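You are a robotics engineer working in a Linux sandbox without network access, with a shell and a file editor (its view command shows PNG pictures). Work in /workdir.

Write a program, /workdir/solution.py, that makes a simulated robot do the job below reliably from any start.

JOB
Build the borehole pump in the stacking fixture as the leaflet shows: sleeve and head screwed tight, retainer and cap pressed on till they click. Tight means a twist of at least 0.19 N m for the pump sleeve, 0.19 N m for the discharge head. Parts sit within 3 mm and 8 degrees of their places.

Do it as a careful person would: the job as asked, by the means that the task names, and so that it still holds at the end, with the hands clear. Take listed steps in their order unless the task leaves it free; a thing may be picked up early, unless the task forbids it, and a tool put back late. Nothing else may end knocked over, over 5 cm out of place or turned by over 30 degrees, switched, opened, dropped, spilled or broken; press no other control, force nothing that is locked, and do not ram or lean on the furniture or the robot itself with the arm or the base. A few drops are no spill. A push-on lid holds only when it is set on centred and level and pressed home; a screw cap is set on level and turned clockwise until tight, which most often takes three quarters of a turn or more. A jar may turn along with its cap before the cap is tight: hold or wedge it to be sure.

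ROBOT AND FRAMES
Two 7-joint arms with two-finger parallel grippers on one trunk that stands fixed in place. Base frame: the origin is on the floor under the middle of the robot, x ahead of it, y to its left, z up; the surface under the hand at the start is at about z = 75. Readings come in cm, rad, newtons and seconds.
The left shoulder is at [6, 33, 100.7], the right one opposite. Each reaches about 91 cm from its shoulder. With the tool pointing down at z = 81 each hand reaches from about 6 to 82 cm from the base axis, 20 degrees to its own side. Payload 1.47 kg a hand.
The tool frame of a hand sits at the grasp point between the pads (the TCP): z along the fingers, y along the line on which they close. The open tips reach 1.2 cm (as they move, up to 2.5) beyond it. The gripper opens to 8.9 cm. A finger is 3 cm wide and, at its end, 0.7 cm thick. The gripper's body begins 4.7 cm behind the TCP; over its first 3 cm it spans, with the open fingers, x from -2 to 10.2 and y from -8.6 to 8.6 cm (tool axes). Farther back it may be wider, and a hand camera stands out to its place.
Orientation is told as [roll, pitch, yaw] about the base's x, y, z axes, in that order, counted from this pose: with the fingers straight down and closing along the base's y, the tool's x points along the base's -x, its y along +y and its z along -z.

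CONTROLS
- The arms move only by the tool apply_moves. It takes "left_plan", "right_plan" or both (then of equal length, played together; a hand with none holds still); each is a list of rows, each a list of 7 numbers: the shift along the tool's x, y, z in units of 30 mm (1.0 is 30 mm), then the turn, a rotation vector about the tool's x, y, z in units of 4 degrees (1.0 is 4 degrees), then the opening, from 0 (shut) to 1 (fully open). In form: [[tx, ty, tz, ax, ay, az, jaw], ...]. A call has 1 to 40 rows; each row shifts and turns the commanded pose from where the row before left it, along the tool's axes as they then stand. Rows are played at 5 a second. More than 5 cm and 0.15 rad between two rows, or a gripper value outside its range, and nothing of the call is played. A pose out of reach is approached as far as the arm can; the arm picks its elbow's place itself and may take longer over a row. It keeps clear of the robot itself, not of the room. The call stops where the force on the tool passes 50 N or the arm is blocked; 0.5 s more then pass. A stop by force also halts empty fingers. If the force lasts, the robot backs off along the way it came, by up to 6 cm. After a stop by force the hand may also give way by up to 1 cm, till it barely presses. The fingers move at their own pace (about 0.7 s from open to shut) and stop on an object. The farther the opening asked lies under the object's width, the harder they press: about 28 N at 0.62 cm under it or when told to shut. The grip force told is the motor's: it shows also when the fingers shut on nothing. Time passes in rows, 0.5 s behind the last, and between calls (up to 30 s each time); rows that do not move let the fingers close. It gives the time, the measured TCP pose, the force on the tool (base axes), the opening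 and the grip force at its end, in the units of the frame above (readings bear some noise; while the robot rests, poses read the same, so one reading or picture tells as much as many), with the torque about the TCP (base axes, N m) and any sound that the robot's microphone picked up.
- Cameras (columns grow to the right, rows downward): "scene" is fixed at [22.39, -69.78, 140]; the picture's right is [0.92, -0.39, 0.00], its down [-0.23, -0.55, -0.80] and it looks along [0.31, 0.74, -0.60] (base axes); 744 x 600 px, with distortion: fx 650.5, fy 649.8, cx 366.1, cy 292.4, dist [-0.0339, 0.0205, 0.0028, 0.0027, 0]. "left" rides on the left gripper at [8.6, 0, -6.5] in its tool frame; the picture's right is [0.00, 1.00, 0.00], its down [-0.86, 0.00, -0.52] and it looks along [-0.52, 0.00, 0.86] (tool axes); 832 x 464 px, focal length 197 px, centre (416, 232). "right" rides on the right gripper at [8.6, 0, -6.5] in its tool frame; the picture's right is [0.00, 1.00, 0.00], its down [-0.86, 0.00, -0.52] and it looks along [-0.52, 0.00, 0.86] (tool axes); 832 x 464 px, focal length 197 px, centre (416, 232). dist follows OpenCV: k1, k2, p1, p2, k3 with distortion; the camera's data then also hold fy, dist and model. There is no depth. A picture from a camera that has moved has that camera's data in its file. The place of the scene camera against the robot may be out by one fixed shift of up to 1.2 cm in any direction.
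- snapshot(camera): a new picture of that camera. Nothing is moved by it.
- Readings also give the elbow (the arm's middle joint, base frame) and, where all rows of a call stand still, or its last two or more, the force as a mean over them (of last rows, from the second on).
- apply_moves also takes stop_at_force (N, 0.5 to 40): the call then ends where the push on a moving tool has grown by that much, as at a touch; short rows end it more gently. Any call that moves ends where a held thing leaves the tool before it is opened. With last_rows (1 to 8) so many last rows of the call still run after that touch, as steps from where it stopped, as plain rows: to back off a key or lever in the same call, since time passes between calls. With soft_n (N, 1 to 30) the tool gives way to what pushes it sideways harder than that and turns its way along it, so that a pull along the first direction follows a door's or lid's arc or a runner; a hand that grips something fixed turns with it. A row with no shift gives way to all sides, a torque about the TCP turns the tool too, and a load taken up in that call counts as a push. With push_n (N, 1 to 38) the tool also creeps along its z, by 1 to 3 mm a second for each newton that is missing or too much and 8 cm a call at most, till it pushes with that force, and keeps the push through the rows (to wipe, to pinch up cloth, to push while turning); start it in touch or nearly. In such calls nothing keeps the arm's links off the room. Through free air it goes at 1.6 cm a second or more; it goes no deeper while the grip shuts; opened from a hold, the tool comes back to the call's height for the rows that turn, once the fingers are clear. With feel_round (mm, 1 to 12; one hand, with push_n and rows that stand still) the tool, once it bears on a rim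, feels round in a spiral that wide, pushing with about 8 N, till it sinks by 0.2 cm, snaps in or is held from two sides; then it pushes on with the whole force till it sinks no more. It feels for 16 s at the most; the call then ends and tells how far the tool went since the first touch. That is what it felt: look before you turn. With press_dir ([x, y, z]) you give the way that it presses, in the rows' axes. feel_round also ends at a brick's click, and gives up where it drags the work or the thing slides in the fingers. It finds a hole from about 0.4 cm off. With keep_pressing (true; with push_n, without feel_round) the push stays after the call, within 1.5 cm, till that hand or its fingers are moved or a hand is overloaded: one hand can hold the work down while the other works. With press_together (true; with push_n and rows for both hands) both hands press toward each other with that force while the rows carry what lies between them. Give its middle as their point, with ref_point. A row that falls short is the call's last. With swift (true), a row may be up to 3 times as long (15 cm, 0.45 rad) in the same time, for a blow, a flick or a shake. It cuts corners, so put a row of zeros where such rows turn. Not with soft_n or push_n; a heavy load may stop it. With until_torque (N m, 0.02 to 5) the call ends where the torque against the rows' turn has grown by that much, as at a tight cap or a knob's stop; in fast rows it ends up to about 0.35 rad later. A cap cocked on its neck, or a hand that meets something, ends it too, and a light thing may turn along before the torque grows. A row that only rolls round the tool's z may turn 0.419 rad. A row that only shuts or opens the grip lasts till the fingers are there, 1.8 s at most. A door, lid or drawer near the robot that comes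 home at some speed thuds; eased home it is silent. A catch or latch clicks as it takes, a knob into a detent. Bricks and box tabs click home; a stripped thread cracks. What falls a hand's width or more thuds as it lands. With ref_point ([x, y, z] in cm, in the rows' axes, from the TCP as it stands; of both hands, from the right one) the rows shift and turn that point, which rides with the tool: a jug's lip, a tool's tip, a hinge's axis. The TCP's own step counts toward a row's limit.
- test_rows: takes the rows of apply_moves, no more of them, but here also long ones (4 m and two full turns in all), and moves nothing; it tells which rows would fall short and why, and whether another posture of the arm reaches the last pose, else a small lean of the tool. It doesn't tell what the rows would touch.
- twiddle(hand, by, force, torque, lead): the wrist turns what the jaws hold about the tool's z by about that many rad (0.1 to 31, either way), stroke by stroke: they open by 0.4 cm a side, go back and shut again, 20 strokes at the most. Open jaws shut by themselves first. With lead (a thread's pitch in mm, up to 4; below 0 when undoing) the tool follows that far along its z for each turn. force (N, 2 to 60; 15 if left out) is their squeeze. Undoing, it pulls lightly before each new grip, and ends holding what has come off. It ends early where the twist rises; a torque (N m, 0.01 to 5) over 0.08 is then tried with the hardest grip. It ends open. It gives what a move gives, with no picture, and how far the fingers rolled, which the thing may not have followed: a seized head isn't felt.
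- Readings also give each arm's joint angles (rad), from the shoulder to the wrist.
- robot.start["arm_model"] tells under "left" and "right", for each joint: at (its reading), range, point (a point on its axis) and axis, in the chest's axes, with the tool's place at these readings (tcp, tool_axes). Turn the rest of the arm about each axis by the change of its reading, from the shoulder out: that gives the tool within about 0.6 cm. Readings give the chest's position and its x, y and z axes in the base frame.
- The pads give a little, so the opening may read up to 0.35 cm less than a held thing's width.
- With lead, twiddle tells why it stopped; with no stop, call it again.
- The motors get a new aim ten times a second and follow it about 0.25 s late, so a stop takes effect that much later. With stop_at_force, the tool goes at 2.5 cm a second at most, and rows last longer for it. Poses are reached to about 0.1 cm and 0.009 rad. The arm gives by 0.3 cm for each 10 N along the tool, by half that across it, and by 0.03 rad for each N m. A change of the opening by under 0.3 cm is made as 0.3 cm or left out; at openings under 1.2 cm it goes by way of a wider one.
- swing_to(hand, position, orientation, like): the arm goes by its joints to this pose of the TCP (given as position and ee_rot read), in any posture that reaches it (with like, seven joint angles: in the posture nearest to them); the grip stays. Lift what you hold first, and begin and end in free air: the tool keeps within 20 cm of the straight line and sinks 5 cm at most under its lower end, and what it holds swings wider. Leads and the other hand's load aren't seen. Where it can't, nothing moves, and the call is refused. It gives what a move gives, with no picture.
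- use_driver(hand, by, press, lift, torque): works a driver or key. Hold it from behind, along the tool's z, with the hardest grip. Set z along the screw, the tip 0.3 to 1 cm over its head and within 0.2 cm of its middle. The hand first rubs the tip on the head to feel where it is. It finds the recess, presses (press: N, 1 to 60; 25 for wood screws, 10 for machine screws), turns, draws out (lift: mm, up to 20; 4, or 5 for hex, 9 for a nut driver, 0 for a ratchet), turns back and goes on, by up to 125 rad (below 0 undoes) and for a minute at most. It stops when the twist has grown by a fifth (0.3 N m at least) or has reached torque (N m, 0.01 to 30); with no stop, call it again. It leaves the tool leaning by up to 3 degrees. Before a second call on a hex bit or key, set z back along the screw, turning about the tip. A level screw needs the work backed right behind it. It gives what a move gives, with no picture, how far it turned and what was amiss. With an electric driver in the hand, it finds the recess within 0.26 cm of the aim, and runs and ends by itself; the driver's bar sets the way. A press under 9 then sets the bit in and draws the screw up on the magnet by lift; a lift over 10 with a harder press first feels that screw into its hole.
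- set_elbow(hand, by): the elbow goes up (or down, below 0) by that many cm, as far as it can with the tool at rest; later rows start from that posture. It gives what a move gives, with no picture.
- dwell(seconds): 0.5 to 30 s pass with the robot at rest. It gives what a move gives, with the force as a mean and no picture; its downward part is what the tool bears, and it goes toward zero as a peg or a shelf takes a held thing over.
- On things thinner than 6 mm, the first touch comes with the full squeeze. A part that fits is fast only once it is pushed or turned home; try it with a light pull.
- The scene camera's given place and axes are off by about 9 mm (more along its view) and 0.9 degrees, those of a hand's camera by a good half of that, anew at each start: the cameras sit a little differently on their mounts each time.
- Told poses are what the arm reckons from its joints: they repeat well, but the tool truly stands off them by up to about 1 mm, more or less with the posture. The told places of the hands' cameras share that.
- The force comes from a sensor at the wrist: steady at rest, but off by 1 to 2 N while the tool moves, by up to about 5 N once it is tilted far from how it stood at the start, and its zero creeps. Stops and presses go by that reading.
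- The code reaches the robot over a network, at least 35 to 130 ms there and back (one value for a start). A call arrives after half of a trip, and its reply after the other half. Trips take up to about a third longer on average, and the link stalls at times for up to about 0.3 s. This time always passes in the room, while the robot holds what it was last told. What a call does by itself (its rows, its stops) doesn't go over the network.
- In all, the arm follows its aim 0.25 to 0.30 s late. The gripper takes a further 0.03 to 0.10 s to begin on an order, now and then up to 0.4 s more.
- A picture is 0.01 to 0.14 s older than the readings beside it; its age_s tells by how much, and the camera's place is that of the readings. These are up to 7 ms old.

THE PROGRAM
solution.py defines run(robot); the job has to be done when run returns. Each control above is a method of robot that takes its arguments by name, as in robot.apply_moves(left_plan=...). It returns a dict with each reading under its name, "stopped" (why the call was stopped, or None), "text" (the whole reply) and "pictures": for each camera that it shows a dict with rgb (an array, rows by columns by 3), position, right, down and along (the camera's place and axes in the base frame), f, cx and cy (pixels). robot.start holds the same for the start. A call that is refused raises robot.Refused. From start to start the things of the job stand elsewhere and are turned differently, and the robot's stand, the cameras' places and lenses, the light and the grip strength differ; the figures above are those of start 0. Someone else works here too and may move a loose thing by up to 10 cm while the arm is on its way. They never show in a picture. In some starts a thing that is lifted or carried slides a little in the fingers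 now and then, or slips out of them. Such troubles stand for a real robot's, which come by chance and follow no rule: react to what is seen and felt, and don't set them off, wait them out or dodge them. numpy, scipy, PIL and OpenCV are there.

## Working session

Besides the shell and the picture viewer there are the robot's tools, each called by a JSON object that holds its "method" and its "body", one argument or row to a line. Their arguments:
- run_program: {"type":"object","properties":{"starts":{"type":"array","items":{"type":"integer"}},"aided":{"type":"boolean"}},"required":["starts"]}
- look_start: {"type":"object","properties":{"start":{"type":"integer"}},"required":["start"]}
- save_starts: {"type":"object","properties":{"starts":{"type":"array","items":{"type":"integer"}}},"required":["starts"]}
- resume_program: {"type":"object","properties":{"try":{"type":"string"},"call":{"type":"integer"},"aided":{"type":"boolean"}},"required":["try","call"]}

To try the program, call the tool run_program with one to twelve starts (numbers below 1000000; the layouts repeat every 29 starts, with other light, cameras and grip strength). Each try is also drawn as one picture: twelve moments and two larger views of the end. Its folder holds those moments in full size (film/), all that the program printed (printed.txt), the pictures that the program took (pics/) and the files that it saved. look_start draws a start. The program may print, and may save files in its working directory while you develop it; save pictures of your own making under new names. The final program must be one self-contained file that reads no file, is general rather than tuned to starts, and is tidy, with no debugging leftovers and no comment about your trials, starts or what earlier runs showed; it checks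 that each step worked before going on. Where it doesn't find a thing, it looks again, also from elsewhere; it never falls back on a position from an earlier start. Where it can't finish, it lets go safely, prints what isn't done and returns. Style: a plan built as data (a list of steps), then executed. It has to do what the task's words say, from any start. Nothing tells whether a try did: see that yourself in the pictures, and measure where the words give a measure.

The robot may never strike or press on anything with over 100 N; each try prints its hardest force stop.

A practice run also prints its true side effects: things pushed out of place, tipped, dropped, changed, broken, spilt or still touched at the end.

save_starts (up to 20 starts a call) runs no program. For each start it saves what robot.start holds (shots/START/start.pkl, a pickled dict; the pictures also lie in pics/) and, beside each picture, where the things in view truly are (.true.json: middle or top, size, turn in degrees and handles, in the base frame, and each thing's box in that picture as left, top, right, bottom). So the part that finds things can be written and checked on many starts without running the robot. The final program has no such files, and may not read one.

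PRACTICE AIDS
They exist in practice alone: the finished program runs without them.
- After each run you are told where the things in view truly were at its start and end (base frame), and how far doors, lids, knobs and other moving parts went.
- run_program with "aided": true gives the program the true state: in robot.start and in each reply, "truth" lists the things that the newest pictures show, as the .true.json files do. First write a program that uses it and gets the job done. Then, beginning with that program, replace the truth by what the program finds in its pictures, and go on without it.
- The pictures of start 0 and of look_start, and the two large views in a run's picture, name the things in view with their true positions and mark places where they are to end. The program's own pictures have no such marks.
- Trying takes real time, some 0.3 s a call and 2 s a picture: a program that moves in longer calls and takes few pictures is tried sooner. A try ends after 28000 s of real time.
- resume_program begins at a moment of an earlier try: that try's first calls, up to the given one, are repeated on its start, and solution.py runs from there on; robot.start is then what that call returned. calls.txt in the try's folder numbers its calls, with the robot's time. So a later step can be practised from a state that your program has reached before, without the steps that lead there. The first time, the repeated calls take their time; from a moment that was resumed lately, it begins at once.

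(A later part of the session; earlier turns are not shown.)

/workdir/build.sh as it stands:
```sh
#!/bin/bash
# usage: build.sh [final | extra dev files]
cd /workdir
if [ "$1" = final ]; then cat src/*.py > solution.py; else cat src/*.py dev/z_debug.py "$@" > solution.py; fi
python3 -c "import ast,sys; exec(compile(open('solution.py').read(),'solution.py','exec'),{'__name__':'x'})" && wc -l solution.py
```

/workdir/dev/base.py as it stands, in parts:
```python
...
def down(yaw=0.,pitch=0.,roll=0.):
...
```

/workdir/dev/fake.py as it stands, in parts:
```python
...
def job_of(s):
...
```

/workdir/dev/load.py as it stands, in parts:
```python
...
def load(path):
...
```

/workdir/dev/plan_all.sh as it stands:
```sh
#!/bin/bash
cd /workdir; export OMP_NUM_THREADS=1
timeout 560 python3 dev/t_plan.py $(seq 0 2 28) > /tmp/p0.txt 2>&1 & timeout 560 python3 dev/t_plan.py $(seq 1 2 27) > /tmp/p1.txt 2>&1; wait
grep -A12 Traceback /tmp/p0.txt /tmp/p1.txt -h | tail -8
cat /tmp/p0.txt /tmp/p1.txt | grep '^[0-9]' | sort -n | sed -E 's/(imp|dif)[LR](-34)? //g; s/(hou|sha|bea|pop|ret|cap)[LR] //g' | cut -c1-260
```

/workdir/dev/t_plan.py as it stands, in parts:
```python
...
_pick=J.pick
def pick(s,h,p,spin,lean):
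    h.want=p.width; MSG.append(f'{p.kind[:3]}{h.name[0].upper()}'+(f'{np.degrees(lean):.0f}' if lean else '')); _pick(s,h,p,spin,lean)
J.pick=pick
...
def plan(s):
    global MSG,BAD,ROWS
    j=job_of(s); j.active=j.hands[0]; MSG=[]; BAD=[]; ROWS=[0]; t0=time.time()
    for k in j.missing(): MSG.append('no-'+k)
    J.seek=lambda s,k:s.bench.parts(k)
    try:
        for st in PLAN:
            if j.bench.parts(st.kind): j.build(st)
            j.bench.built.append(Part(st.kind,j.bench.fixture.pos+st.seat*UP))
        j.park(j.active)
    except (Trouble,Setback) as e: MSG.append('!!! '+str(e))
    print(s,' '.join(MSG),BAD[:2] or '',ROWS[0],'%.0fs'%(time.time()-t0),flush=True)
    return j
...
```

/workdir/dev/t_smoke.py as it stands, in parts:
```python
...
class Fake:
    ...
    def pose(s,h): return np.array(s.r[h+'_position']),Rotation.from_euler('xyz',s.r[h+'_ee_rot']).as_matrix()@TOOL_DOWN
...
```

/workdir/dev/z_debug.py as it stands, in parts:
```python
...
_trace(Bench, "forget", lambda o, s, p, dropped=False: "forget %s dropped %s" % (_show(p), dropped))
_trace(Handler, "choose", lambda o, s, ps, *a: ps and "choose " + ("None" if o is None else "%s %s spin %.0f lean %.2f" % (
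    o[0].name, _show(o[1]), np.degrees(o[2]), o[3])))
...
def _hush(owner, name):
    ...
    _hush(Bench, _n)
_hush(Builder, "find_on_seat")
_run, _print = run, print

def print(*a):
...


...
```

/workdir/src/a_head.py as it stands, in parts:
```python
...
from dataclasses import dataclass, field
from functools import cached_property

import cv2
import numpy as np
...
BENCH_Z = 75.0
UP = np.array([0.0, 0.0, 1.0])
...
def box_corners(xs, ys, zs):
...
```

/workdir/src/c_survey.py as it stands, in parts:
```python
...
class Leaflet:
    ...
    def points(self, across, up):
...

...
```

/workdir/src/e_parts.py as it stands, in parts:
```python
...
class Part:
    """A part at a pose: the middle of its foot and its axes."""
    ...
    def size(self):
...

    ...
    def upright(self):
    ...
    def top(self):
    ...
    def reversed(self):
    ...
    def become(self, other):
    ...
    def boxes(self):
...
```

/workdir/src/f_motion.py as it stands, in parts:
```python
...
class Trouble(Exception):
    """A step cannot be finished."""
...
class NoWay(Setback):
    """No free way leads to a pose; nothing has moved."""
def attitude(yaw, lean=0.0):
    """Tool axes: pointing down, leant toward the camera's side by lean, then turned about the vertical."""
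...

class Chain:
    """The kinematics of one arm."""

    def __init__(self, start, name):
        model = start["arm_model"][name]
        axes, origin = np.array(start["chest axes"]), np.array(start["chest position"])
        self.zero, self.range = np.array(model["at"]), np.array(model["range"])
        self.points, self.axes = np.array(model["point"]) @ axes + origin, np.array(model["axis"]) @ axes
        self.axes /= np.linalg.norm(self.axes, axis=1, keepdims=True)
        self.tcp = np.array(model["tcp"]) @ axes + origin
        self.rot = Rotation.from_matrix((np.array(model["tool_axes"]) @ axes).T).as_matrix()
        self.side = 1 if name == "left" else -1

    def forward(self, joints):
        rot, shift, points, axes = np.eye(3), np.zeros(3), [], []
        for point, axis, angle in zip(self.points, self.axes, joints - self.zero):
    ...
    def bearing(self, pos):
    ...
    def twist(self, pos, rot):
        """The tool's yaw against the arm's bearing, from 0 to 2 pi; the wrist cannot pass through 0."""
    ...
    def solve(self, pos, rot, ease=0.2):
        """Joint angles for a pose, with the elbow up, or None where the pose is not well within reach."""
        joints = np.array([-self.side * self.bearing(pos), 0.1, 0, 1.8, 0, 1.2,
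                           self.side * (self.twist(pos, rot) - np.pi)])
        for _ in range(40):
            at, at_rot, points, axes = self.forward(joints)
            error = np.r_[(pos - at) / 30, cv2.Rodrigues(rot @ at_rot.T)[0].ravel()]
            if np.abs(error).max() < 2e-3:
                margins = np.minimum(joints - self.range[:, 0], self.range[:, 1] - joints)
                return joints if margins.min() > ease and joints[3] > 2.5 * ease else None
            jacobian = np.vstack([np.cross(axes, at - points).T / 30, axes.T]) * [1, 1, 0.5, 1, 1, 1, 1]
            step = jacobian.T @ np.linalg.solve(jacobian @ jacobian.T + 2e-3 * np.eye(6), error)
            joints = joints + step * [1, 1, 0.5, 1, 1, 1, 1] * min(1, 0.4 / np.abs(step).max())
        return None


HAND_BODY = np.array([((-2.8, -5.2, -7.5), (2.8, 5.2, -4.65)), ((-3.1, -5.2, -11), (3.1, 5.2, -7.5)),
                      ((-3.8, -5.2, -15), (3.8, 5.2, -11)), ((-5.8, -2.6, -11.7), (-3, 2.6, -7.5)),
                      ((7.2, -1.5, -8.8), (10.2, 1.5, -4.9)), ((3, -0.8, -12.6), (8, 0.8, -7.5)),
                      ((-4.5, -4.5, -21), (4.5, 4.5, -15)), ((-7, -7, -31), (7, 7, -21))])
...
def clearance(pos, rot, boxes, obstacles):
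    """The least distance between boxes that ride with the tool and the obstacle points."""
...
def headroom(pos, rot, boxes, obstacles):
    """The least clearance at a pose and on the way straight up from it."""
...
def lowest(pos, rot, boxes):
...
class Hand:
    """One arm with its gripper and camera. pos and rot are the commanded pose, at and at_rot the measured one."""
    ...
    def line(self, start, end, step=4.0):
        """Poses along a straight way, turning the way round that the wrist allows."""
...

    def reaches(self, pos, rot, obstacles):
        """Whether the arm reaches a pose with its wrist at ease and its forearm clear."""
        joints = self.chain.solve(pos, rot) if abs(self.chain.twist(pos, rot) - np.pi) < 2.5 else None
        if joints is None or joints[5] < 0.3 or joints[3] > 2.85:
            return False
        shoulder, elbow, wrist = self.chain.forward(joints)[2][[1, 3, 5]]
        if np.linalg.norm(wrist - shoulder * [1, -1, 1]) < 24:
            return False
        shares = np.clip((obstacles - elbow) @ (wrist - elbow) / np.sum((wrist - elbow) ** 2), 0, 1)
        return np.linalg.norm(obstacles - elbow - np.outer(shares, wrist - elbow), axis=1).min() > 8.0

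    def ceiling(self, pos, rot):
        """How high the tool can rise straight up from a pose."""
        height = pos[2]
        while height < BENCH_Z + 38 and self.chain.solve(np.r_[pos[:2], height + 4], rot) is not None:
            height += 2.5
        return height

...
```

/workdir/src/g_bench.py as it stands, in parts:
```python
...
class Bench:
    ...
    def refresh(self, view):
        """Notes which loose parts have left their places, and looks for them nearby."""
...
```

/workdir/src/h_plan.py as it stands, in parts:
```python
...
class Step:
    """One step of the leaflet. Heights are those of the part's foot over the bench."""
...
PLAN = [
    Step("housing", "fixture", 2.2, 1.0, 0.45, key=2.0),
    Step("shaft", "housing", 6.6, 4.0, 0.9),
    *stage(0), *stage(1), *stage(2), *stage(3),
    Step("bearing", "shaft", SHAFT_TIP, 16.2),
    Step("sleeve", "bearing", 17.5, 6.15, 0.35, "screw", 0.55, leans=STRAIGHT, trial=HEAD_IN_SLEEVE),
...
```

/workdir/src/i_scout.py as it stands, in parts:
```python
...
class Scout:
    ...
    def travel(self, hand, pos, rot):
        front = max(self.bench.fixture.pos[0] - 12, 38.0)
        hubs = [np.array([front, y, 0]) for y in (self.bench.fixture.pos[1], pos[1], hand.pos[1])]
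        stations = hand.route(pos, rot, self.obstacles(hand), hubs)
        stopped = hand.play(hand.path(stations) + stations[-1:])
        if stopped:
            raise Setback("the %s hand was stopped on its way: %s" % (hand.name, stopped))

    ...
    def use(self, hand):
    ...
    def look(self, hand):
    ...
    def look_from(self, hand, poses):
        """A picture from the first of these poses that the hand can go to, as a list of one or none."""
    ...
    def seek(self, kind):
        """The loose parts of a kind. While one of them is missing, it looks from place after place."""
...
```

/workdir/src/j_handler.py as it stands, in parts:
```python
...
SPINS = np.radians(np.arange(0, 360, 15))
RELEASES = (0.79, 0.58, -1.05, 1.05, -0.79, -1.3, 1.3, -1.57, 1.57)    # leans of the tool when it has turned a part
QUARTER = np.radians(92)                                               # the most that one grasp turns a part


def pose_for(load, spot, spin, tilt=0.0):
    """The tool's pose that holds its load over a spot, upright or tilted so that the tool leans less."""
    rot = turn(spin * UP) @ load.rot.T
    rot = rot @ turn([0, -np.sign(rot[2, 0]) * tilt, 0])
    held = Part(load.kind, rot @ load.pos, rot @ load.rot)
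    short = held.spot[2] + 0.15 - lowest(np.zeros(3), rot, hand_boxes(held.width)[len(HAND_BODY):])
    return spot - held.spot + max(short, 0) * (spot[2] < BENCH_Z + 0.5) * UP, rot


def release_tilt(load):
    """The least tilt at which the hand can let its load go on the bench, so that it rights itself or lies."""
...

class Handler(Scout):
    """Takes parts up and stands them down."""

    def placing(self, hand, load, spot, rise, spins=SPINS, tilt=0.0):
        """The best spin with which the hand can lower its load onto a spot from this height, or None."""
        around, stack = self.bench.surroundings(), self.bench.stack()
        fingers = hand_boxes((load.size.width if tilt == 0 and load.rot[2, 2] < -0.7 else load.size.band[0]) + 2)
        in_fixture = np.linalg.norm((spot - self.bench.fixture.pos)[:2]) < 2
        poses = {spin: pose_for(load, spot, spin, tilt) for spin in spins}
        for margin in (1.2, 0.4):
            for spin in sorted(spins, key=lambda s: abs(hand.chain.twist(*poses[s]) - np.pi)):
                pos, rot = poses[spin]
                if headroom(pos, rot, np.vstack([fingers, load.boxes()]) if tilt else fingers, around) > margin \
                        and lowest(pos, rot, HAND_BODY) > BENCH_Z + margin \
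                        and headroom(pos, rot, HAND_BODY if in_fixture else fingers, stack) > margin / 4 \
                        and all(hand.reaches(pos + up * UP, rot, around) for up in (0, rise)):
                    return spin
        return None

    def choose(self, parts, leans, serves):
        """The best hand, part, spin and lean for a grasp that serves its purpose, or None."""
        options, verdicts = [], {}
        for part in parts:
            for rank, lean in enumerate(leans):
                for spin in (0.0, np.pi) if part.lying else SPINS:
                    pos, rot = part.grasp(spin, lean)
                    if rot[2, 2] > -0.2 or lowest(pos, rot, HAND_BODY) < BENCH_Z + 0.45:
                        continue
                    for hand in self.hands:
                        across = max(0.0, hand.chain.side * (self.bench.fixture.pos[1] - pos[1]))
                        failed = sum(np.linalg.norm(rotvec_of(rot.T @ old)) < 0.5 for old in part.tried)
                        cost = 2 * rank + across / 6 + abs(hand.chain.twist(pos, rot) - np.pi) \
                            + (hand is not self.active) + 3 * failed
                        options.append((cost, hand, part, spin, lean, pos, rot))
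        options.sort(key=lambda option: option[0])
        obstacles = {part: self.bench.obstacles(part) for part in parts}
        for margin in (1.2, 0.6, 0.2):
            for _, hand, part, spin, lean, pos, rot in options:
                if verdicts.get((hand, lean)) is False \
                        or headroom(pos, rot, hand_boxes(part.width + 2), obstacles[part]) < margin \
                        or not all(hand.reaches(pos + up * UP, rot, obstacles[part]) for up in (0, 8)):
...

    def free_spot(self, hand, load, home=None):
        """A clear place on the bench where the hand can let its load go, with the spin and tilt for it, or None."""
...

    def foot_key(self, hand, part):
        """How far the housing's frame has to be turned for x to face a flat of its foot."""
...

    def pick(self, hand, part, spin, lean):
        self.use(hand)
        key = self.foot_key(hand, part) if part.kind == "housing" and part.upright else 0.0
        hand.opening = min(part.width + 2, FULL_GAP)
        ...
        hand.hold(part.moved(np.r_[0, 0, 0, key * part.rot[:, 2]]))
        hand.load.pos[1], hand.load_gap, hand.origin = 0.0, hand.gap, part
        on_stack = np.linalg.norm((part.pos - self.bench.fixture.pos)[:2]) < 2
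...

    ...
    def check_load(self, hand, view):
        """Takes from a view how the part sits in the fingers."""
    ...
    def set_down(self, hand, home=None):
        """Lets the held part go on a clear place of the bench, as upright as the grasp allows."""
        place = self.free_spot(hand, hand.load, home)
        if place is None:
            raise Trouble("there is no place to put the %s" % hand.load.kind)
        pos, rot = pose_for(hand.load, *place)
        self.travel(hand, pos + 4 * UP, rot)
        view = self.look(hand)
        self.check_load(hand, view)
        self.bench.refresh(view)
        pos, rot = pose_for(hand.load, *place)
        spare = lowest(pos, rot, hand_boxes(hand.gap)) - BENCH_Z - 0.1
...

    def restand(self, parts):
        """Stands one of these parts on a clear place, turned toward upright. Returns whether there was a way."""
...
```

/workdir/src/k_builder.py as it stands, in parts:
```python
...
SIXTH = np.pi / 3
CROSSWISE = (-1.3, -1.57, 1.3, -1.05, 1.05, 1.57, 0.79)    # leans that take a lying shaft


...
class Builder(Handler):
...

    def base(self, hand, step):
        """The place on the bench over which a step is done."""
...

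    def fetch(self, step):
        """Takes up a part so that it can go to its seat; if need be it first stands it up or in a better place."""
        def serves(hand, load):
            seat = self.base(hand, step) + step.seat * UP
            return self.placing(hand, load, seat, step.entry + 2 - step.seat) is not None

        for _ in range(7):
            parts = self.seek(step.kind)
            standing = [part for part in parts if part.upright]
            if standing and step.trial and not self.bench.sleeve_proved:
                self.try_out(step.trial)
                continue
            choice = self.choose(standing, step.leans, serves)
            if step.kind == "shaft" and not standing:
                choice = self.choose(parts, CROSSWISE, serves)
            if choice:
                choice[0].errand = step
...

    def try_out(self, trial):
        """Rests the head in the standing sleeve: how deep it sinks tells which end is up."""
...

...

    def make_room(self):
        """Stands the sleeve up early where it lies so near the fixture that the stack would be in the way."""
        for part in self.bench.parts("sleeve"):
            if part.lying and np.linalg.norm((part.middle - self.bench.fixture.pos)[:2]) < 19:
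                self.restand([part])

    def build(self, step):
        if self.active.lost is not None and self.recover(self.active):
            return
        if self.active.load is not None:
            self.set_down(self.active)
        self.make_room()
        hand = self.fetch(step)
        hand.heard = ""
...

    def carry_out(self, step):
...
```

```bash
cd /workdir && cat > /tmp/nw.py <<'EOF'
__name__='x'
exec(open('/workdir/dev/t_plan.py').read())
_route=Hand.route
def route(self,pos,rot,obs,hubs):
    try: return _route(self,pos,rot,obs,hubs)
    except NoWay:
        f=lambda p,r:(p.round(0),'twist %.1f lean %.0f ceil %.0f'%(self.chain.twist(p,r),np.degrees(-np.arctan2(r[2,0],-r[2,2])),self.ceiling(p,r)), 'clear %.1f'%clearance(p,r,self.boxes(),obs))
        print(self.name,'shoulder',self.chain.points[0].round(0),'from',*f(self.pos,self.rot),'to',*f(pos,rot),'load',self.load and self.load.kind)
        raise
Hand.route=route
for s in (12,13,19,20,26):
    j=plan(s); print('  fixture',j.bench.fixture.pos,'leaflet',j.bench.leaflet.foot,j.bench.leaflet.yaw,'top',j.bench.top())
EOF
OMP_NUM_THREADS=1 python3 /tmp/nw.py | grep -v '^[0-9]'
```

```text
left shoulder [  6.  33. 101.] from [ 47. -19.  81.] twist 4.3 lean -45 ceil 113 clear 4.0 to [55. 20. 89.] twist 3.1 lean 45 ceil 92 clear 4.0 load sleeve
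  fixture [57.8  0.4 75. ] leaflet [73.4 -2.4 75.2] 0.04000000000000002 top 92.8
right shoulder [  6. -33. 101.] from [ 58.   4. 102.] twist 3.0 lean -0 ceil 105 clear 2.2 to [69. -0. 84.] twist 3.4 lean -0 ceil 89 clear 1.4 load None
  fixture [58.2  4.4 75. ] leaflet [75.6  4.2 75.2] 0.123 top 98.77
right shoulder [  6. -33. 101.] from [ 70. -21.  81.] twist 2.5 lean -45 ceil 113 clear 2.7 to [ 57. -17.  89.] twist 2.6 lean 45 ceil 92 clear 4.0 load sleeve
  fixture [57.4  5.2 75. ] leaflet [71.6  5.6 75.2] 0.01600000000000002 top 92.8
left shoulder [  6.  33. 101.] from [58.  9. 97.] twist 3.4 lean -15 ceil 115 clear 3.8 to [67.  7. 84.] twist 0.7 lean -15 ceil 84 clear 1.7 load None
  fixture [58.2  9.2 75. ] leaflet [73.6  9.4 75.2] -0.008999999999999973 top 92.8
left shoulder [  6.  33. 101.] from [ 39. -19.  81.] twist 4.2 lean -45 ceil 113 clear 2.1 to [55. 20. 89.] twist 3.1 lean 45 ceil 92 clear 4.0 load sleeve
  fixture [57.8  0.4 75. ] leaflet [ 74.6 -11.6  75.2] 0.04000000000000002 top 92.8
```

```bash
cd /workdir && cat > dev/sub.py <<'EOF'
def sub(f,a,b,n=1):
    f='/workdir/'+f; s=open(f).read(); assert s.count(a)>=1,(f,a); open(f,'w').write(s.replace(a,b) if n==0 else s.replace(a,b,n))
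def between(f,a,b,new):
    f='/workdir/'+f; s=open(f).read(); i=s.index(a); j=s.index(b,i+1) if b else len(s); open(f,'w').write(s[:i]+new+s[j:])
EOF
python3 - <<'EOF'
exec(open('/workdir/dev/sub.py').read())
f='src/f_motion.py'
between(f,'    def route(self',None,'''    def ways(self, goal, hubs):
        """Candidate ways to a pose: up, across and down; then by way of a hub; then by scattered stations."""
        ends = [(self.pos, self.rot), goal]
        tops = [self.ceiling(*end) for end in ends]

        def way(heights, vias):
            first, last = [(np.r_[p[:2], np.clip(h, p[2], top)], r) for (p, r), h, top in zip(ends, heights, tops)]
            return [first, *vias, last]

        for vias in [[]] + [[(hub, r) for r in rots] for rots in ([goal[1]], [self.rot], [self.rot, goal[1]])
                            for hub in hubs]:
            for height in np.arange(min(self.pos[2], goal[0][2]), BENCH_Z + 39, 2.5):
                yield way((height, height), [(np.r_[p[:2], height], r) for p, r in vias])
        chance = np.random.default_rng(0)
        for _ in range(400):
            vias = []
            for end, end_rot in ends:
                pos = np.r_[end[:2] + chance.uniform((-22, -20), (2, 20)), BENCH_Z + chance.uniform(10, 34)]
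                twist = np.pi + chance.uniform(0.3, 1.0) * (self.chain.twist(end, end_rot) - np.pi)
                lean = chance.uniform(0, 1) * lean_of(end_rot) - chance.uniform(0, 0.4)
                vias.append((pos, attitude(self.chain.bearing(pos) + twist, lean)))
            yield way(BENCH_Z + chance.uniform(8, 34, 2), [via for via in vias if chance.uniform() < 0.8])

    def route(self, pos, rot, obstacles, hubs):
        """Stations of a free way to a pose."""
        boxes, best, best_margin = self.boxes(), None, 0.3
        for stations in self.ways((pos, rot), hubs):
            way = stations[:1] + [pose for a, b in zip(stations, stations[1:]) for pose in self.line(a, b, 2.0)]
            margin = 4.0
            for p, r in way:
                if margin > best_margin:
                    margin = min(margin, clearance(p, r, boxes, obstacles), lowest(p, r, boxes) - BENCH_Z - 4)
            if margin > best_margin and all(self.reaches(*pose, obstacles, 0.1) for pose in way[2:-1:3]):
                best, best_margin = stations + [(pos, rot)], margin
            if best_margin > 1.5:
                break
        if best is None:
            raise NoWay("there is no free way for the %s hand" % self.name)
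        return best
''')
between(f,'    def reaches(self','    def ceiling','''    def reaches(self, pos, rot, obstacles, ease=0.2):
        """Whether the arm reaches a pose with its joints at ease and its forearm clear."""
        joints = self.chain.solve(pos, rot, ease) if abs(self.chain.twist(pos, rot) - np.pi) < 3.1 - 3 * ease else None
        if joints is None or joints[5] < 1.5 * ease or joints[3] > 3.15 - 1.5 * ease:
            return False
        shoulder, elbow, wrist = self.chain.forward(joints)[2][[1, 3, 5]]
        shares = np.clip((obstacles - elbow) @ (wrist - elbow) / np.sum((wrist - elbow) ** 2), 0, 1)
        return np.linalg.norm(obstacles - elbow - np.outer(shares, wrist - elbow), axis=1).min() > 6 + 10 * ease \\
            and np.linalg.norm(wrist - shoulder * [1, -1, 1]) > 22 + 10 * ease

''')
sub(f,'''class Chain:''','''def lean_of(rot):
    return float(np.arctan2(-rot[2, 0], -rot[2, 2]))


class Chain:''')
f='src/j_handler.py'
sub(f,'-np.sign(rot[2, 0]) * tilt','np.sign(lean_of(rot)) * tilt')
sub(f,'''class Handler(Scout):
    """Takes parts up and stands them down."""
''','''def righting(part):
    """The tilt to which one grasp can bring a part, and the leans against its axis that do so."""
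    goal = max(0.0, part.tilt - QUARTER)
    goal = np.pi / 2 if goal > 1.1 else goal
    return goal, Step.leans if part.upright else [np.sign(lean) * (goal + abs(lean)) for lean in RELEASES]


class Handler(Scout):
    """Takes parts up and stands them down."""

    def base(self, hand, step):
        """The place on the bench over which a step is done."""
        return self.bench.parts(step.onto)[0].pos if step.on_bench else self.axis[hand]
''')
between(f,'    def free_spot(','    def foot_key','''    def choose_for(self, step, parts):
        """The best grasp that takes one of these parts straight to its seat, or None."""
        def serves(hand, load):
            seat = self.base(hand, step) + step.seat * UP
            return self.placing(hand, load, seat, step.entry + 2 - step.seat) is not None

        return self.choose([part for part in parts if part.upright], step.leans, serves) \\
            or self.choose([part for part in parts if part.lying and part.kind == "shaft"], CROSSWISE, serves)

    def handy(self, part, step):
        """Whether a part could be taken from where it rests, for its step or to be stood up."""
        if part.upright or part.kind == "shaft":
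            return self.choose_for(step, [part]) is not None
        return self.choose([part], righting(part)[1], lambda hand, load: True) is not None

    def free_spots(self, hand, load, step, home=None):
        """Clear places of the bench where the hand can let its load go, the handy ones first: (spot, spin, tilt)."""
        middle, obstacles, tilt = self.bench.fixture.pos, self.bench.obstacles(), release_tilt(load)
        spots = middle + box_corners(np.arange(-17, 12, 2.0), np.arange(-44, 45, 2.0), [0])
        low = obstacles[obstacles[:, 2] < BENCH_Z + 22][::2, :2]
        rooms = np.array([np.linalg.norm(low - spot[:2], axis=1).min() for spot in spots])
        costs = np.linalg.norm(spots - middle - [-6, hand.chain.side * 18, 0], axis=1) - 4 * np.minimum(rooms, 11)
        best, awkward = [home] * (home is not None), []
        for index in np.argsort(costs):
            if len(best) < 50 and rooms[index] > load.size.radius + 2 \\
                    and all(np.linalg.norm(spots[index] - spot) > 4.5 for spot in best):
                best.append(spots[index])
        for spot in best:
            for spins in [SPINS] if tilt == 0 else sorted(SPINS.reshape(-1, 3), key=lambda spins: abs(
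                    hand.chain.twist(*pose_for(load, spot, spins[1], tilt)) - np.pi)):
                spin = self.placing(hand, load, spot, 8, spins, tilt)
                if spin is not None:
                    pos, rot = pose_for(load, spot, spin, tilt)
                    if self.handy(Part(load.kind, pos + rot @ load.pos, rot @ load.rot), step):
                        yield spot, spin, tilt
                    else:
                        awkward.append((spot, spin, tilt))
        yield from awkward

''')
sub(f,'''QUARTER = np.radians(92)                                               # the most that one grasp turns a part
''','''QUARTER = np.radians(92)                                               # the most that one grasp turns a part
CROSSWISE = (-1.3, -1.57, 1.3, -1.05, 1.05, 1.57, 0.79)                # leans that take a lying shaft to its seat
''')
sub(f,'''        place = self.free_spot(hand, hand.load, home)
        if place is None:
            raise Trouble("there is no place to put the %s" % hand.load.kind)
        pos, rot = pose_for(hand.load, *place)
        self.travel(hand, pos + 4 * UP, rot)
        view = self.look(hand)
        self.check_load(hand, view)
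        self.bench.refresh(view)
''','''        for place in islice(self.free_spots(hand, hand.load, hand.errand, home), 12):
            pos, rot = pose_for(hand.load, *place)
            views = self.look_from(hand, [(pos + 4 * UP, rot)])
            if views:
                break
        else:
            raise Trouble("there is no place to put the %s" % hand.load.kind)
        self.check_load(hand, views[0])
''')
between(f,'    def restand(',None,'''    def restand(self, step, parts):
        """Stands one of these parts on a clear place, turned toward upright. Returns whether there was a way."""
        for part in sorted(parts, key=lambda part: part.tilt):
            either_end = part.kind == "sleeve" and part.lying and not self.bench.sleeve_proved
            for tilt, leans in (righting(part), (part.tilt, [part.tilt + lean for lean in Step.leans])):
                choice = self.choose([part] + [part.reversed()] * either_end, leans, lambda hand, load:
                                     release_tilt(load) < tilt + 0.1 and any(self.free_spots(hand, load, step)))
                if choice:
                    hand, chosen, spin, lean = choice
                    part.become(chosen)
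                    self.pick(step, hand, part, spin, lean)
                    self.set_down(hand)
                    return True
        return False
''')
sub(f,'''    def pick(self, hand, part, spin, lean):
        self.use(hand)
''','''    def pick(self, step, hand, part, spin, lean):
        self.use(hand)
''')
sub(f,'hand.load.pos[1], hand.load_gap, hand.origin = 0.0, hand.gap, part','hand.load.pos[1], hand.load_gap, hand.origin, hand.errand = 0.0, hand.gap, part, step')
sub('src/a_head.py','from functools import cached_property\n','from functools import cached_property\nfrom itertools import islice\n')
f='src/k_builder.py'
sub(f,'''CROSSWISE = (-1.3, -1.57, 1.3, -1.05, 1.05, 1.57, 0.79)    # leans that take a lying shaft
''','')
between(f,'    def base(self','    def try_out','''    def fetch(self, step):
        """Takes up a part so that it can go to its seat; if need be it first stands it up or in a better place."""
        for _ in range(7):
            parts = self.seek(step.kind)
            if step.trial and parts[0].upright and not self.bench.sleeve_proved:
                self.try_out(step.trial)
                continue
            choice = self.choose_for(step, parts)
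            if choice:
                self.pick(step, *choice)
                return choice[0]
            if not self.restand(step, parts):
                break
        raise Trouble("the %s cannot be taken hold of" % step.kind)

''')
between(f,'    def make_room(','    def build(','''    def make_room(self):
        """Before the stack grows, moves away the parts that it would hem in."""
        bench, steps = self.bench, {step.kind: step for step in PLAN[2:]}
        for part in [part for part in bench.loose if part.kind in steps]:
            if part in bench.loose and np.linalg.norm((part.middle - bench.fixture.pos)[:2]) < (19 if part.lying else 15):
                bench.built = [Part(step.kind, bench.fixture.pos + step.seat * UP)
                               for step in PLAN[:PLAN.index(steps[part.kind])]]
                hemmed = part.lying or not self.handy(part, steps[part.kind])
                bench.built = []
                if hemmed:
                    self.restand(steps[part.kind], [part])

''')
sub(f,'''        self.make_room()
        hand = self.fetch(step)''','''        if not self.bench.built:
            self.make_room()
        hand = self.fetch(step)''')
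f='dev/t_plan.py'
sub(f,'def pick(s,h,p,spin,lean):','def pick(s,st,h,p,spin,lean):'); sub(f,'_pick(s,h,p,spin,lean)','_pick(s,st,h,p,spin,lean)')
f='dev/z_debug.py'
sub(f,'lambda o, s, ps, *a: ps and "choose "','lambda o, s, ps, *a: ps and not _QUIET and "choose "')
sub(f,'_hush(Builder, "find_on_seat")','_hush(Builder, "find_on_seat")\n_hush(Handler, "handy")')
EOF
./build.sh && dev/plan_all.sh
```

```text
2081 solution.py
0 difR-15 sleR-74 v-13,-16 heaR v-11,-30 sleR123 v-12,-16 sleL45 v-12,18 sleL heaR  1852 109s
1 sleL-90 v-3,34 heaR v3,-18 heaL v3,-18 sleL123 v-13,18 sleR45 v-11,-14 sleL heaR popR-15  1972 30s
2 sleR45 v-5,-36 impR-15 impR-43 heaR v-14,-1 sleR123 v-11,-18 sleL-74 v-7,18 sleL heaL popR-30  1885 22s
3 sleR45 v-5,-18 heaR v15,-33 sleR123 v-5,-18 sleL-74 v-15,11 sleL heaR popR-15 capR-30 v-5,-18  1999 35s
4 difL-15 v3,38 sleR45 v-11,-10 difR-15 difR-15 heaR v-14,-19 sleR123 v-1,-17 sleR-60 v-1,-18 sleL heaL popR-15 capR-43 v-7,-18  2169 82s
5 sleL45 v-13,12 heaR v-5,-18 sleL123 v-7,18 sleR45 v-17,-2 sleL heaL retR-15 v-7,-18 v-5,-18  2089 73s
6 sleR-74 v-3,-16 heaR v5,-24 sleR123 v-7,-17 sleL45 v-11,19 sleL heaR  1873 57s
7 sleR-90 v-1,-28 beaL-15 heaR v4,-17 sleR123 v-9,-18 sleL-74 v-7,18 sleL heaR popR-15  1993 15s
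8 beaL-15 sleR45 v-7,-18 heaR v-16,0 sleR123 v-7,-18 sleL45 v-12,18 sleL heaL  1848 11s
9 sleR-90 v-7,-24 impL-30 heaR v-3,-14 sleR123 v-17,-12 sleL-74 v-7,20 sleL heaR  1911 18s
10 houL-15 impL-30 impR-30 difR-15 sleR45 v-7,-18 heaR v-2,-31 sleR123 v-7,-18 sleL45 v-7,24 sleL heaR  1883 17s
11 sleR-74 v-5,-18 heaL v9,6 sleR123 v-4,-17 sleL45 v-11,20 sleL heaL  1923 14s
12 sleR45 v-6,-16 heaR v18,-36 sleR123 v-7,-18 sleL45 v-4,18 sleL heaR  1891 12s
13 sleR45 v-7,-18 heaR v6,-13 sleR123 v-7,-18 sleR45 v-7,-18 sleR heaR popR-15  1868 32s
14 sleR74 v-15,-22 heaR v3,-13 sleR123 v-15,-22 sleL-60 v-7,26 sleL heaR  1839 104s
15 sleL45 v11,24 impL-30 difL-15 beaL-30 heaR-15 v-11,-16 heaL v-11,-16 sleL123 v-16,12 sleR-74 v-17,-4 sleR heaR popR30 !!! there is no free way for the right hand  1766 47s
16 sleR45 v-3,-18 retR-43 v-17,8 houR-15 difR-30 beaL-15 heaR-15 v-11,-30 heaL v-11,-30 sleR123 v-1,-18 sleL-60 v-9,22 sleL heaL  2195 39s
17 sleL-74 v-9,32 beaL-15 heaL v-12,9 sleL123 v-6,22 sleR-60 v-4,-18 sleL heaL popR-15 v-5,-18  1968 73s
18 difR-15 sleR45 v-13,-22 heaR v1,-24 sleR123 v-13,-22 sleL-90 v-7,20 sleL heaR  1846 12s
19 sleR45 v-1,-26 heaR v-9,-39 sleR123 v0,-20 sleR45 v0,-26 sleR heaR  1799 49s
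21 sleR45 v-5,-14 beaL-15 heaR v16,-31 sleR123 v-7,-18 sleL45 v-7,18 sleL heaR  1904 88s
23 sleR45 v1,-18 difR-15 heaR v-10,-25 sleR123 v1,-18 sleL60 v-9,18 sleL heaR  1863 13s
25 impL-15 impR-30 difR-30 sleR45 v-17,-8 heaR v0,-15 sleR123 v-17,-8 sleL45 v-13,18 sleR heaR  1878 19s
```

```bash
cd /workdir && python3 - <<'EOF'
exec(open('/workdir/dev/sub.py').read())
f='src/f_motion.py'
between(f,'    def ways(self',None,'''    def ways(self, goal, hubs):
        """Kinds of way to a pose, the plainest first: up, across and down; by way of a hub; by scattered stations."""
        ends = [(self.pos, self.rot), goal]
        tops, chance = [self.ceiling(*end) for end in ends], np.random.default_rng(0)
        levels = np.arange(min(self.pos[2], goal[0][2]), BENCH_Z + 39, 2.5)

        def way(heights, vias):
            first, last = [(np.r_[p[:2], np.clip(h, p[2], top)], r) for (p, r), h, top in zip(ends, heights, tops)]
            return [first, *vias, last]

        def station(near, rot):
            pos = np.r_[near[:2] + chance.uniform((-22, -20), (2, 20)), BENCH_Z + chance.uniform(10, 34)]
            twist = np.pi + chance.uniform(0.3, 1.0) * (self.chain.twist(near, rot) - np.pi)
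            return pos, attitude(self.chain.bearing(pos) + twist, chance.uniform() * lean_of(rot) - chance.uniform(0, 0.4))

        yield (way((z, z), []) for z in levels)
        yield (way((z, z), [(np.r_[hub, z], rot) for rot in rots])
               for rots in ([goal[1]], [self.rot], [self.rot, goal[1]]) for hub in hubs for z in levels)
        yield (way(BENCH_Z + chance.uniform(8, 34, 2), [station(*end) for end in ends if chance.uniform() < 0.8])
               for _ in range(400))

    def route(self, pos, rot, obstacles, hubs):
        """Stations of a free way to a pose."""
        boxes, best, best_margin = self.boxes(), None, 0.3
        for ways, enough in zip(self.ways((pos, rot), hubs), (1.2, 0.7, 0.3)):
            for stations in ways:
                way = stations[:1] + [pose for a, b in zip(stations, stations[1:]) for pose in self.line(a, b, 2.0)]
                margin = 4.0
                for p, r in way[::-1]:
                    if margin > best_margin:
                        margin = min(margin, lowest(p, r, boxes) - BENCH_Z - 4, clearance(p, r, boxes, obstacles))
                if margin > best_margin and all(self.reaches(*pose, obstacles, 0.1) for pose in way[2:-1:3]):
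                    best, best_margin = stations + [(pos, rot)], margin
                if best_margin > 1.5:
                    break
            if best_margin > enough:
                return best
        raise NoWay("there is no free way for the %s hand" % self.name)
''')
sub('src/i_scout.py','hubs = [np.array([front, y, 0]) for','hubs = [(front, y) for')
f='dev/t_plan.py'
sub(f,'''            if j.bench.parts(st.kind): j.build(st)
            j.bench.built.append(Part(st.kind,j.bench.fixture.pos+st.seat*UP))
''','''            if j.bench.parts(st.kind): j.carry_out(st)
            else: j.bench.built.append(Part(st.kind,j.bench.fixture.pos+st.seat*UP))
''')
sub(f,'FLIP=1\n','''FLIP=1
_pr=print
def print(*a,**k):
    if a[0]=='Trying again:': MSG.append('<%s>'%a[1])
    else: _pr(*a,**k)
''')
EOF
cat > /tmp/prof.py <<'EOF'
__name__='x'
exec(open('/workdir/dev/t_plan.py').read())
import cProfile,pstats
p=cProfile.Profile(); p.enable()
for s in map(int,sys.argv[1:]): plan(s)
p.disable(); pstats.Stats(p).sort_stats('cumtime').print_stats(22)
EOF
export OMP_NUM_THREADS=1; python3 dev/t_plan.py 15 20 22 24 26 27 28 > /tmp/p1.txt & python3 /tmp/prof.py 0 14 | grep -v "^$" | cut -c1-150; wait; cat /tmp/p1.txt | sed -E 's/(imp|dif)[LR](-34)? //g; s/(hou|sha|bea|pop|ret|cap)[LR] //g'
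```

```text
0 houL shaL impL-34 difL-34 impL-34 difR-34 impL difR-15 impR difR beaL sleR-74 v-13,-16 heaR v-11,-30 sleR123 v-12,-16 sleL45 v-12,18 sleL heaR popR 
14 houL shaL impL-34 difL-34 impL-34 difR-34 impR difR impR difR beaL sleR74 v-15,-22 heaR v3,-13 sleR123 v-15,-22 sleL-60 v-7,26 sleL heaR popR retR 
         38699079 function calls (38664966 primitive calls) in 241.354 seconds
   Ordered by: cumulative time
   List reduced from 377 to 22 due to restriction <22>
   ncalls  tottime  percall  cumtime  percall filename:lineno(function)
        2    0.000    0.000  241.369  120.685 <string>:39(plan)
       32    0.000    0.000  241.146    7.536 <string>:1915(carry_out)
       32    0.001    0.000  241.145    7.536 <string>:1903(build)
    34/32    0.001    0.000  221.543    6.923 <string>:1703(fetch)
        6    0.001    0.000  195.560   32.593 <string>:1648(restand)
       28    0.653    0.023  187.956    6.713 <string>:1538(free_spots)
     1678    0.344    0.000  183.118    0.109 <string>:1479(placing)
  457/291    0.209    0.000  122.422    0.421 <string>:1495(choose)
     8868   15.851    0.002  116.200    0.013 <string>:797(solve)
    10330    0.093    0.000  110.438    0.011 {built-in method builtins.all}
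     6968    0.822    0.000  108.991    0.016 <string>:987(reaches)
     9982    0.086    0.000  101.463    0.010 <string>:1491(<genexpr>)
        8    0.000    0.000   99.473   12.434 <string>:24(sd)
        8    0.001    0.000   99.471   12.434 <string>:1626(set_down)
        8    0.000    0.000   94.381   11.798 <string>:1653(<lambda>)
        6    0.000    0.000   94.364   15.727 {built-in method builtins.any}
    78768   18.364    0.000   91.890    0.001 <string>:837(clearance)
236046/202132    0.416    0.000   85.515    0.000 {built-in method builtins.min}
    13983    0.089    0.000   85.384    0.006 <string>:844(headroom)
    83898    0.889    0.000   85.151    0.001 <string>:846(<genexpr>)
    38456   24.475    0.001   62.212    0.002 <string>:831(box_distances)
   149005   31.001    0.000   52.200    0.000 <string>:781(forward)
15 sleL45 v11,24 impL-30 difL-15 beaL-30 heaR-15 v-11,-16 heaL v-11,-16 sleL123 v-16,12 sleR-74 v-17,-4 sleR heaR popR30  1963 27s
20 sleL-90 v-9,20 houL-15 impL-15 difL-15 heaR v-5,-20 heaL v-5,-20 sleL123 v-13,18 sleR-60 v-17,-24 sleL heaR  2110 127s
22 impL-15 impL-30 sleR45 v-4,-18 heaR v-8,-30 sleR123 v-5,-17 sleL60 v-17,12 sleL heaR  1900 13s
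24 sleR-90 v-1,-26 heaR v-14,-26 sleR123 v-1,-26 sleL60 v-7,20 sleL heaR  1878 16s
26 sleL45 v-5,18 heaR v-11,-22 heaL v-11,-22 sleL123 v-5,18 sleL45 v-5,18 sleL heaR  1814 29s
27 impL-30 sleR60 v-7,-18 heaR v1,-40 sleR123 v-3,-22 sleR45 v-7,-18 sleL heaR v-3,-22 heaL v-5,-18  1945 64s
28 difR-15 sleR45 v-17,-12 heaR v-5,-20 sleR123 v-17,-12 sleL45 v-13,18 sleL heaR  1880 13s
```

```bash
cd /workdir && python3 - <<'EOF'
exec(open('/workdir/dev/sub.py').read())
f='src/j_handler.py'
between(f,'        poses = {spin: pose_for(load, spot','    def choose(self','''        boxes, cramped = np.vstack([fingers, load.boxes()]) if tilt else fingers, None
        poses = {spin: pose_for(load, spot, spin, tilt) for spin in spins}
        for spin in sorted(spins, key=lambda spin: abs(hand.chain.twist(*poses[spin]) - np.pi)):
            pos, rot = poses[spin]
            if all(hand.reaches(pos + up * UP, rot, around) for up in (rise, 0)):
                room = min(headroom(pos, rot, boxes, around), 4 * headroom(pos, rot, HAND_BODY if in_fixture else boxes, stack))
                if room > 1.2:
                    return spin
                if room > 0.4 and cramped is None:
                    cramped = spin
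        return cramped

''')
f='src/f_motion.py'
sub(f,'''        self.side = 1 if name == "left" else -1
''','''        self.side = 1 if name == "left" else -1
        self.wrist = (self.points[5] - self.tcp) @ self.rot
        self.length = np.linalg.norm(np.diff(self.points[[1, 3, 5]], axis=0), axis=1).sum()
''')
sub(f,'''        joints = np.array([-self.side * self.bearing(pos)''','''        if np.linalg.norm(pos + rot @ self.wrist - self.points[1]) > self.length:
            return None
        joints = np.array([-self.side * self.bearing(pos)''')
EOF
export OMP_NUM_THREADS=1; python3 dev/t_plan.py 0 15 27 > /tmp/p1.txt & python3 dev/t_plan.py 14 20 4 >/tmp/p0.txt; wait; cat /tmp/p[01].txt | sed -E 's/(imp|dif)[LR](-34)? //g; s/(hou|sha|bea|pop|ret|cap)[LR] //g'; python3 - <<'EOF'
exec(open('/workdir/dev/fake.py').read())
j=job_of(0); c=j.hands[0].chain; print(c.points,c.wrist,c.length)
EOF
./build.sh
```

```text
14 sleR74 v-15,-22 heaR v3,-13 sleR123 v-15,-22 sleL-60 v-7,26 sleL heaR [[53.0, -5.0, 87.0]] 1970 20s
20 sleL60 v-9,20 houL-15 impL-15 heaR v-5,-20 heaL v-5,-20 sleL123 v-13,18 sleR-60 v-17,-24 sleL heaR [[58.0, 9.0, 97.0], [58.0, 9.0, 97.0]] 2169 75s
4 sleR-60 v-11,-10 <the housing cannot be brought to its seat as it is held> v-1,-18 <there is no free way for the right hand> v-1,-18 <there is no free way for the right hand> v-1,-18 <there is no free way for the right hand> v-1,-18 <there is no free way for the right hand> v-1,-18 <there is no free way for the right hand> v-1,-18 <there is no free way for the right hand> v-1,-18 <there is no free way for the right hand> !!! the housing could not be fitted  973 449s
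0 difR-15 difL-15 sleR-90 v-13,-16 heaR v-11,-30 sleR123 v-13,-16 sleR45 v-13,-16 sleR heaR  1940 40s
15 sleL45 v11,24 impL-30 difL-15 beaL-30 heaR-15 v-11,-16 heaL v-11,-16 sleL123 v-17,12 sleR-74 v-17,-4 sleR heaR popR30  1967 15s
27 (novantage) (novantage) impL-30 sleR-74 v-7,-18 heaR v1,-40 sleR123 v-3,-22 sleR45 v-7,-18 sleL heaR v-3,-22 heaL v-5,-18 [[63.0, 10.0, 97.0], [63.0, 10.0, 97.0]] 2039 27s
[[  6.007  33.012 100.7  ]
 [  6.007  33.012 100.7  ]
 [  2.501  47.331 126.02 ]
 [  7.262  45.753 127.58 ]
 [ 38.288  29.435 125.58 ]
 [ 38.288  29.435 125.58 ]
 [ 44.65   25.278 115.88 ]] [  6.371   4.143 -24.678] 64.88577904957147
2085 solution.py
```

```bash
cd /workdir && python3 - <<'EOF'
exec(open('/workdir/dev/sub.py').read())
f='src/f_motion.py'
sub(f,'''        self.wrist = (self.points[5] - self.tcp) @ self.rot
        self.length = np.linalg.norm(np.diff(self.points[[1, 3, 5]], axis=0), axis=1).sum()
''','')
sub(f,'''        if np.linalg.norm(pos + rot @ self.wrist - self.points[1]) > self.length:
            return None
''','')
sub(f,'''        for _ in range(40):
            at, at_rot, points, axes = self.forward(joints)''','''        for _ in range(24):
            at, at_rot, points, axes = self.forward(joints)''')
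sub(f,'''jacobian = np.vstack([np.cross(axes, at - points).T / 30, axes.T]) * [1, 1, 0.5, 1, 1, 1, 1]''','''arms = (at - points) / 30
            swings = axes[:, [1, 2, 0]] * arms[:, [2, 0, 1]] - axes[:, [2, 0, 1]] * arms[:, [1, 2, 0]]
            jacobian = np.hstack([swings, axes]).T * [1, 1, 0.5, 1, 1, 1, 1]''')
EOF
export OMP_NUM_THREADS=1; python3 dev/t_plan.py 0 15 27 > /tmp/p1.txt & python3 dev/t_plan.py 14 20 4 >/tmp/p0.txt; wait; cat /tmp/p[01].txt | sed -E 's/(imp|dif)[LR](-34)? //g; s/(hou|sha|bea|pop|ret|cap)[LR] //g'; ./build.sh
```

```text
14 sleR74 v-15,-22 heaR v3,-13 sleR123 v-15,-22 sleL-60 v-7,26 sleL heaR  1835 58s
20 sleL-90 v-9,20 houL-15 impL-15 difL-15 heaR v-5,-20 heaL v-5,-20 sleL123 v-13,18 sleR-60 v-17,-24 sleL heaR  2110 99s
4 difL-15 v3,38 sleR45 v-11,-10 difR-15 difR-15 heaR v-14,-19 sleR123 v-1,-17 sleR-60 v-1,-18 sleL heaL popR-15 capR-43 v-7,-18  2166 44s
0 difR-15 sleR-74 v-13,-16 heaR v-11,-30 sleR123 v-12,-16 sleL45 v-12,18 sleL heaR  1849 85s
15 sleL45 v11,24 impL-30 difL-15 beaL-30 heaR-15 v-11,-16 heaL v-11,-16 sleL123 v-16,12 sleR-74 v-17,-4 sleR heaR popR30  1963 24s
27 impL-30 sleR60 v-7,-18 heaR v1,-40 sleR123 v-3,-22 sleR45 v-7,-18 sleL heaR v-3,-22 heaL v-5,-18  1945 39s
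2083 solution.py
```

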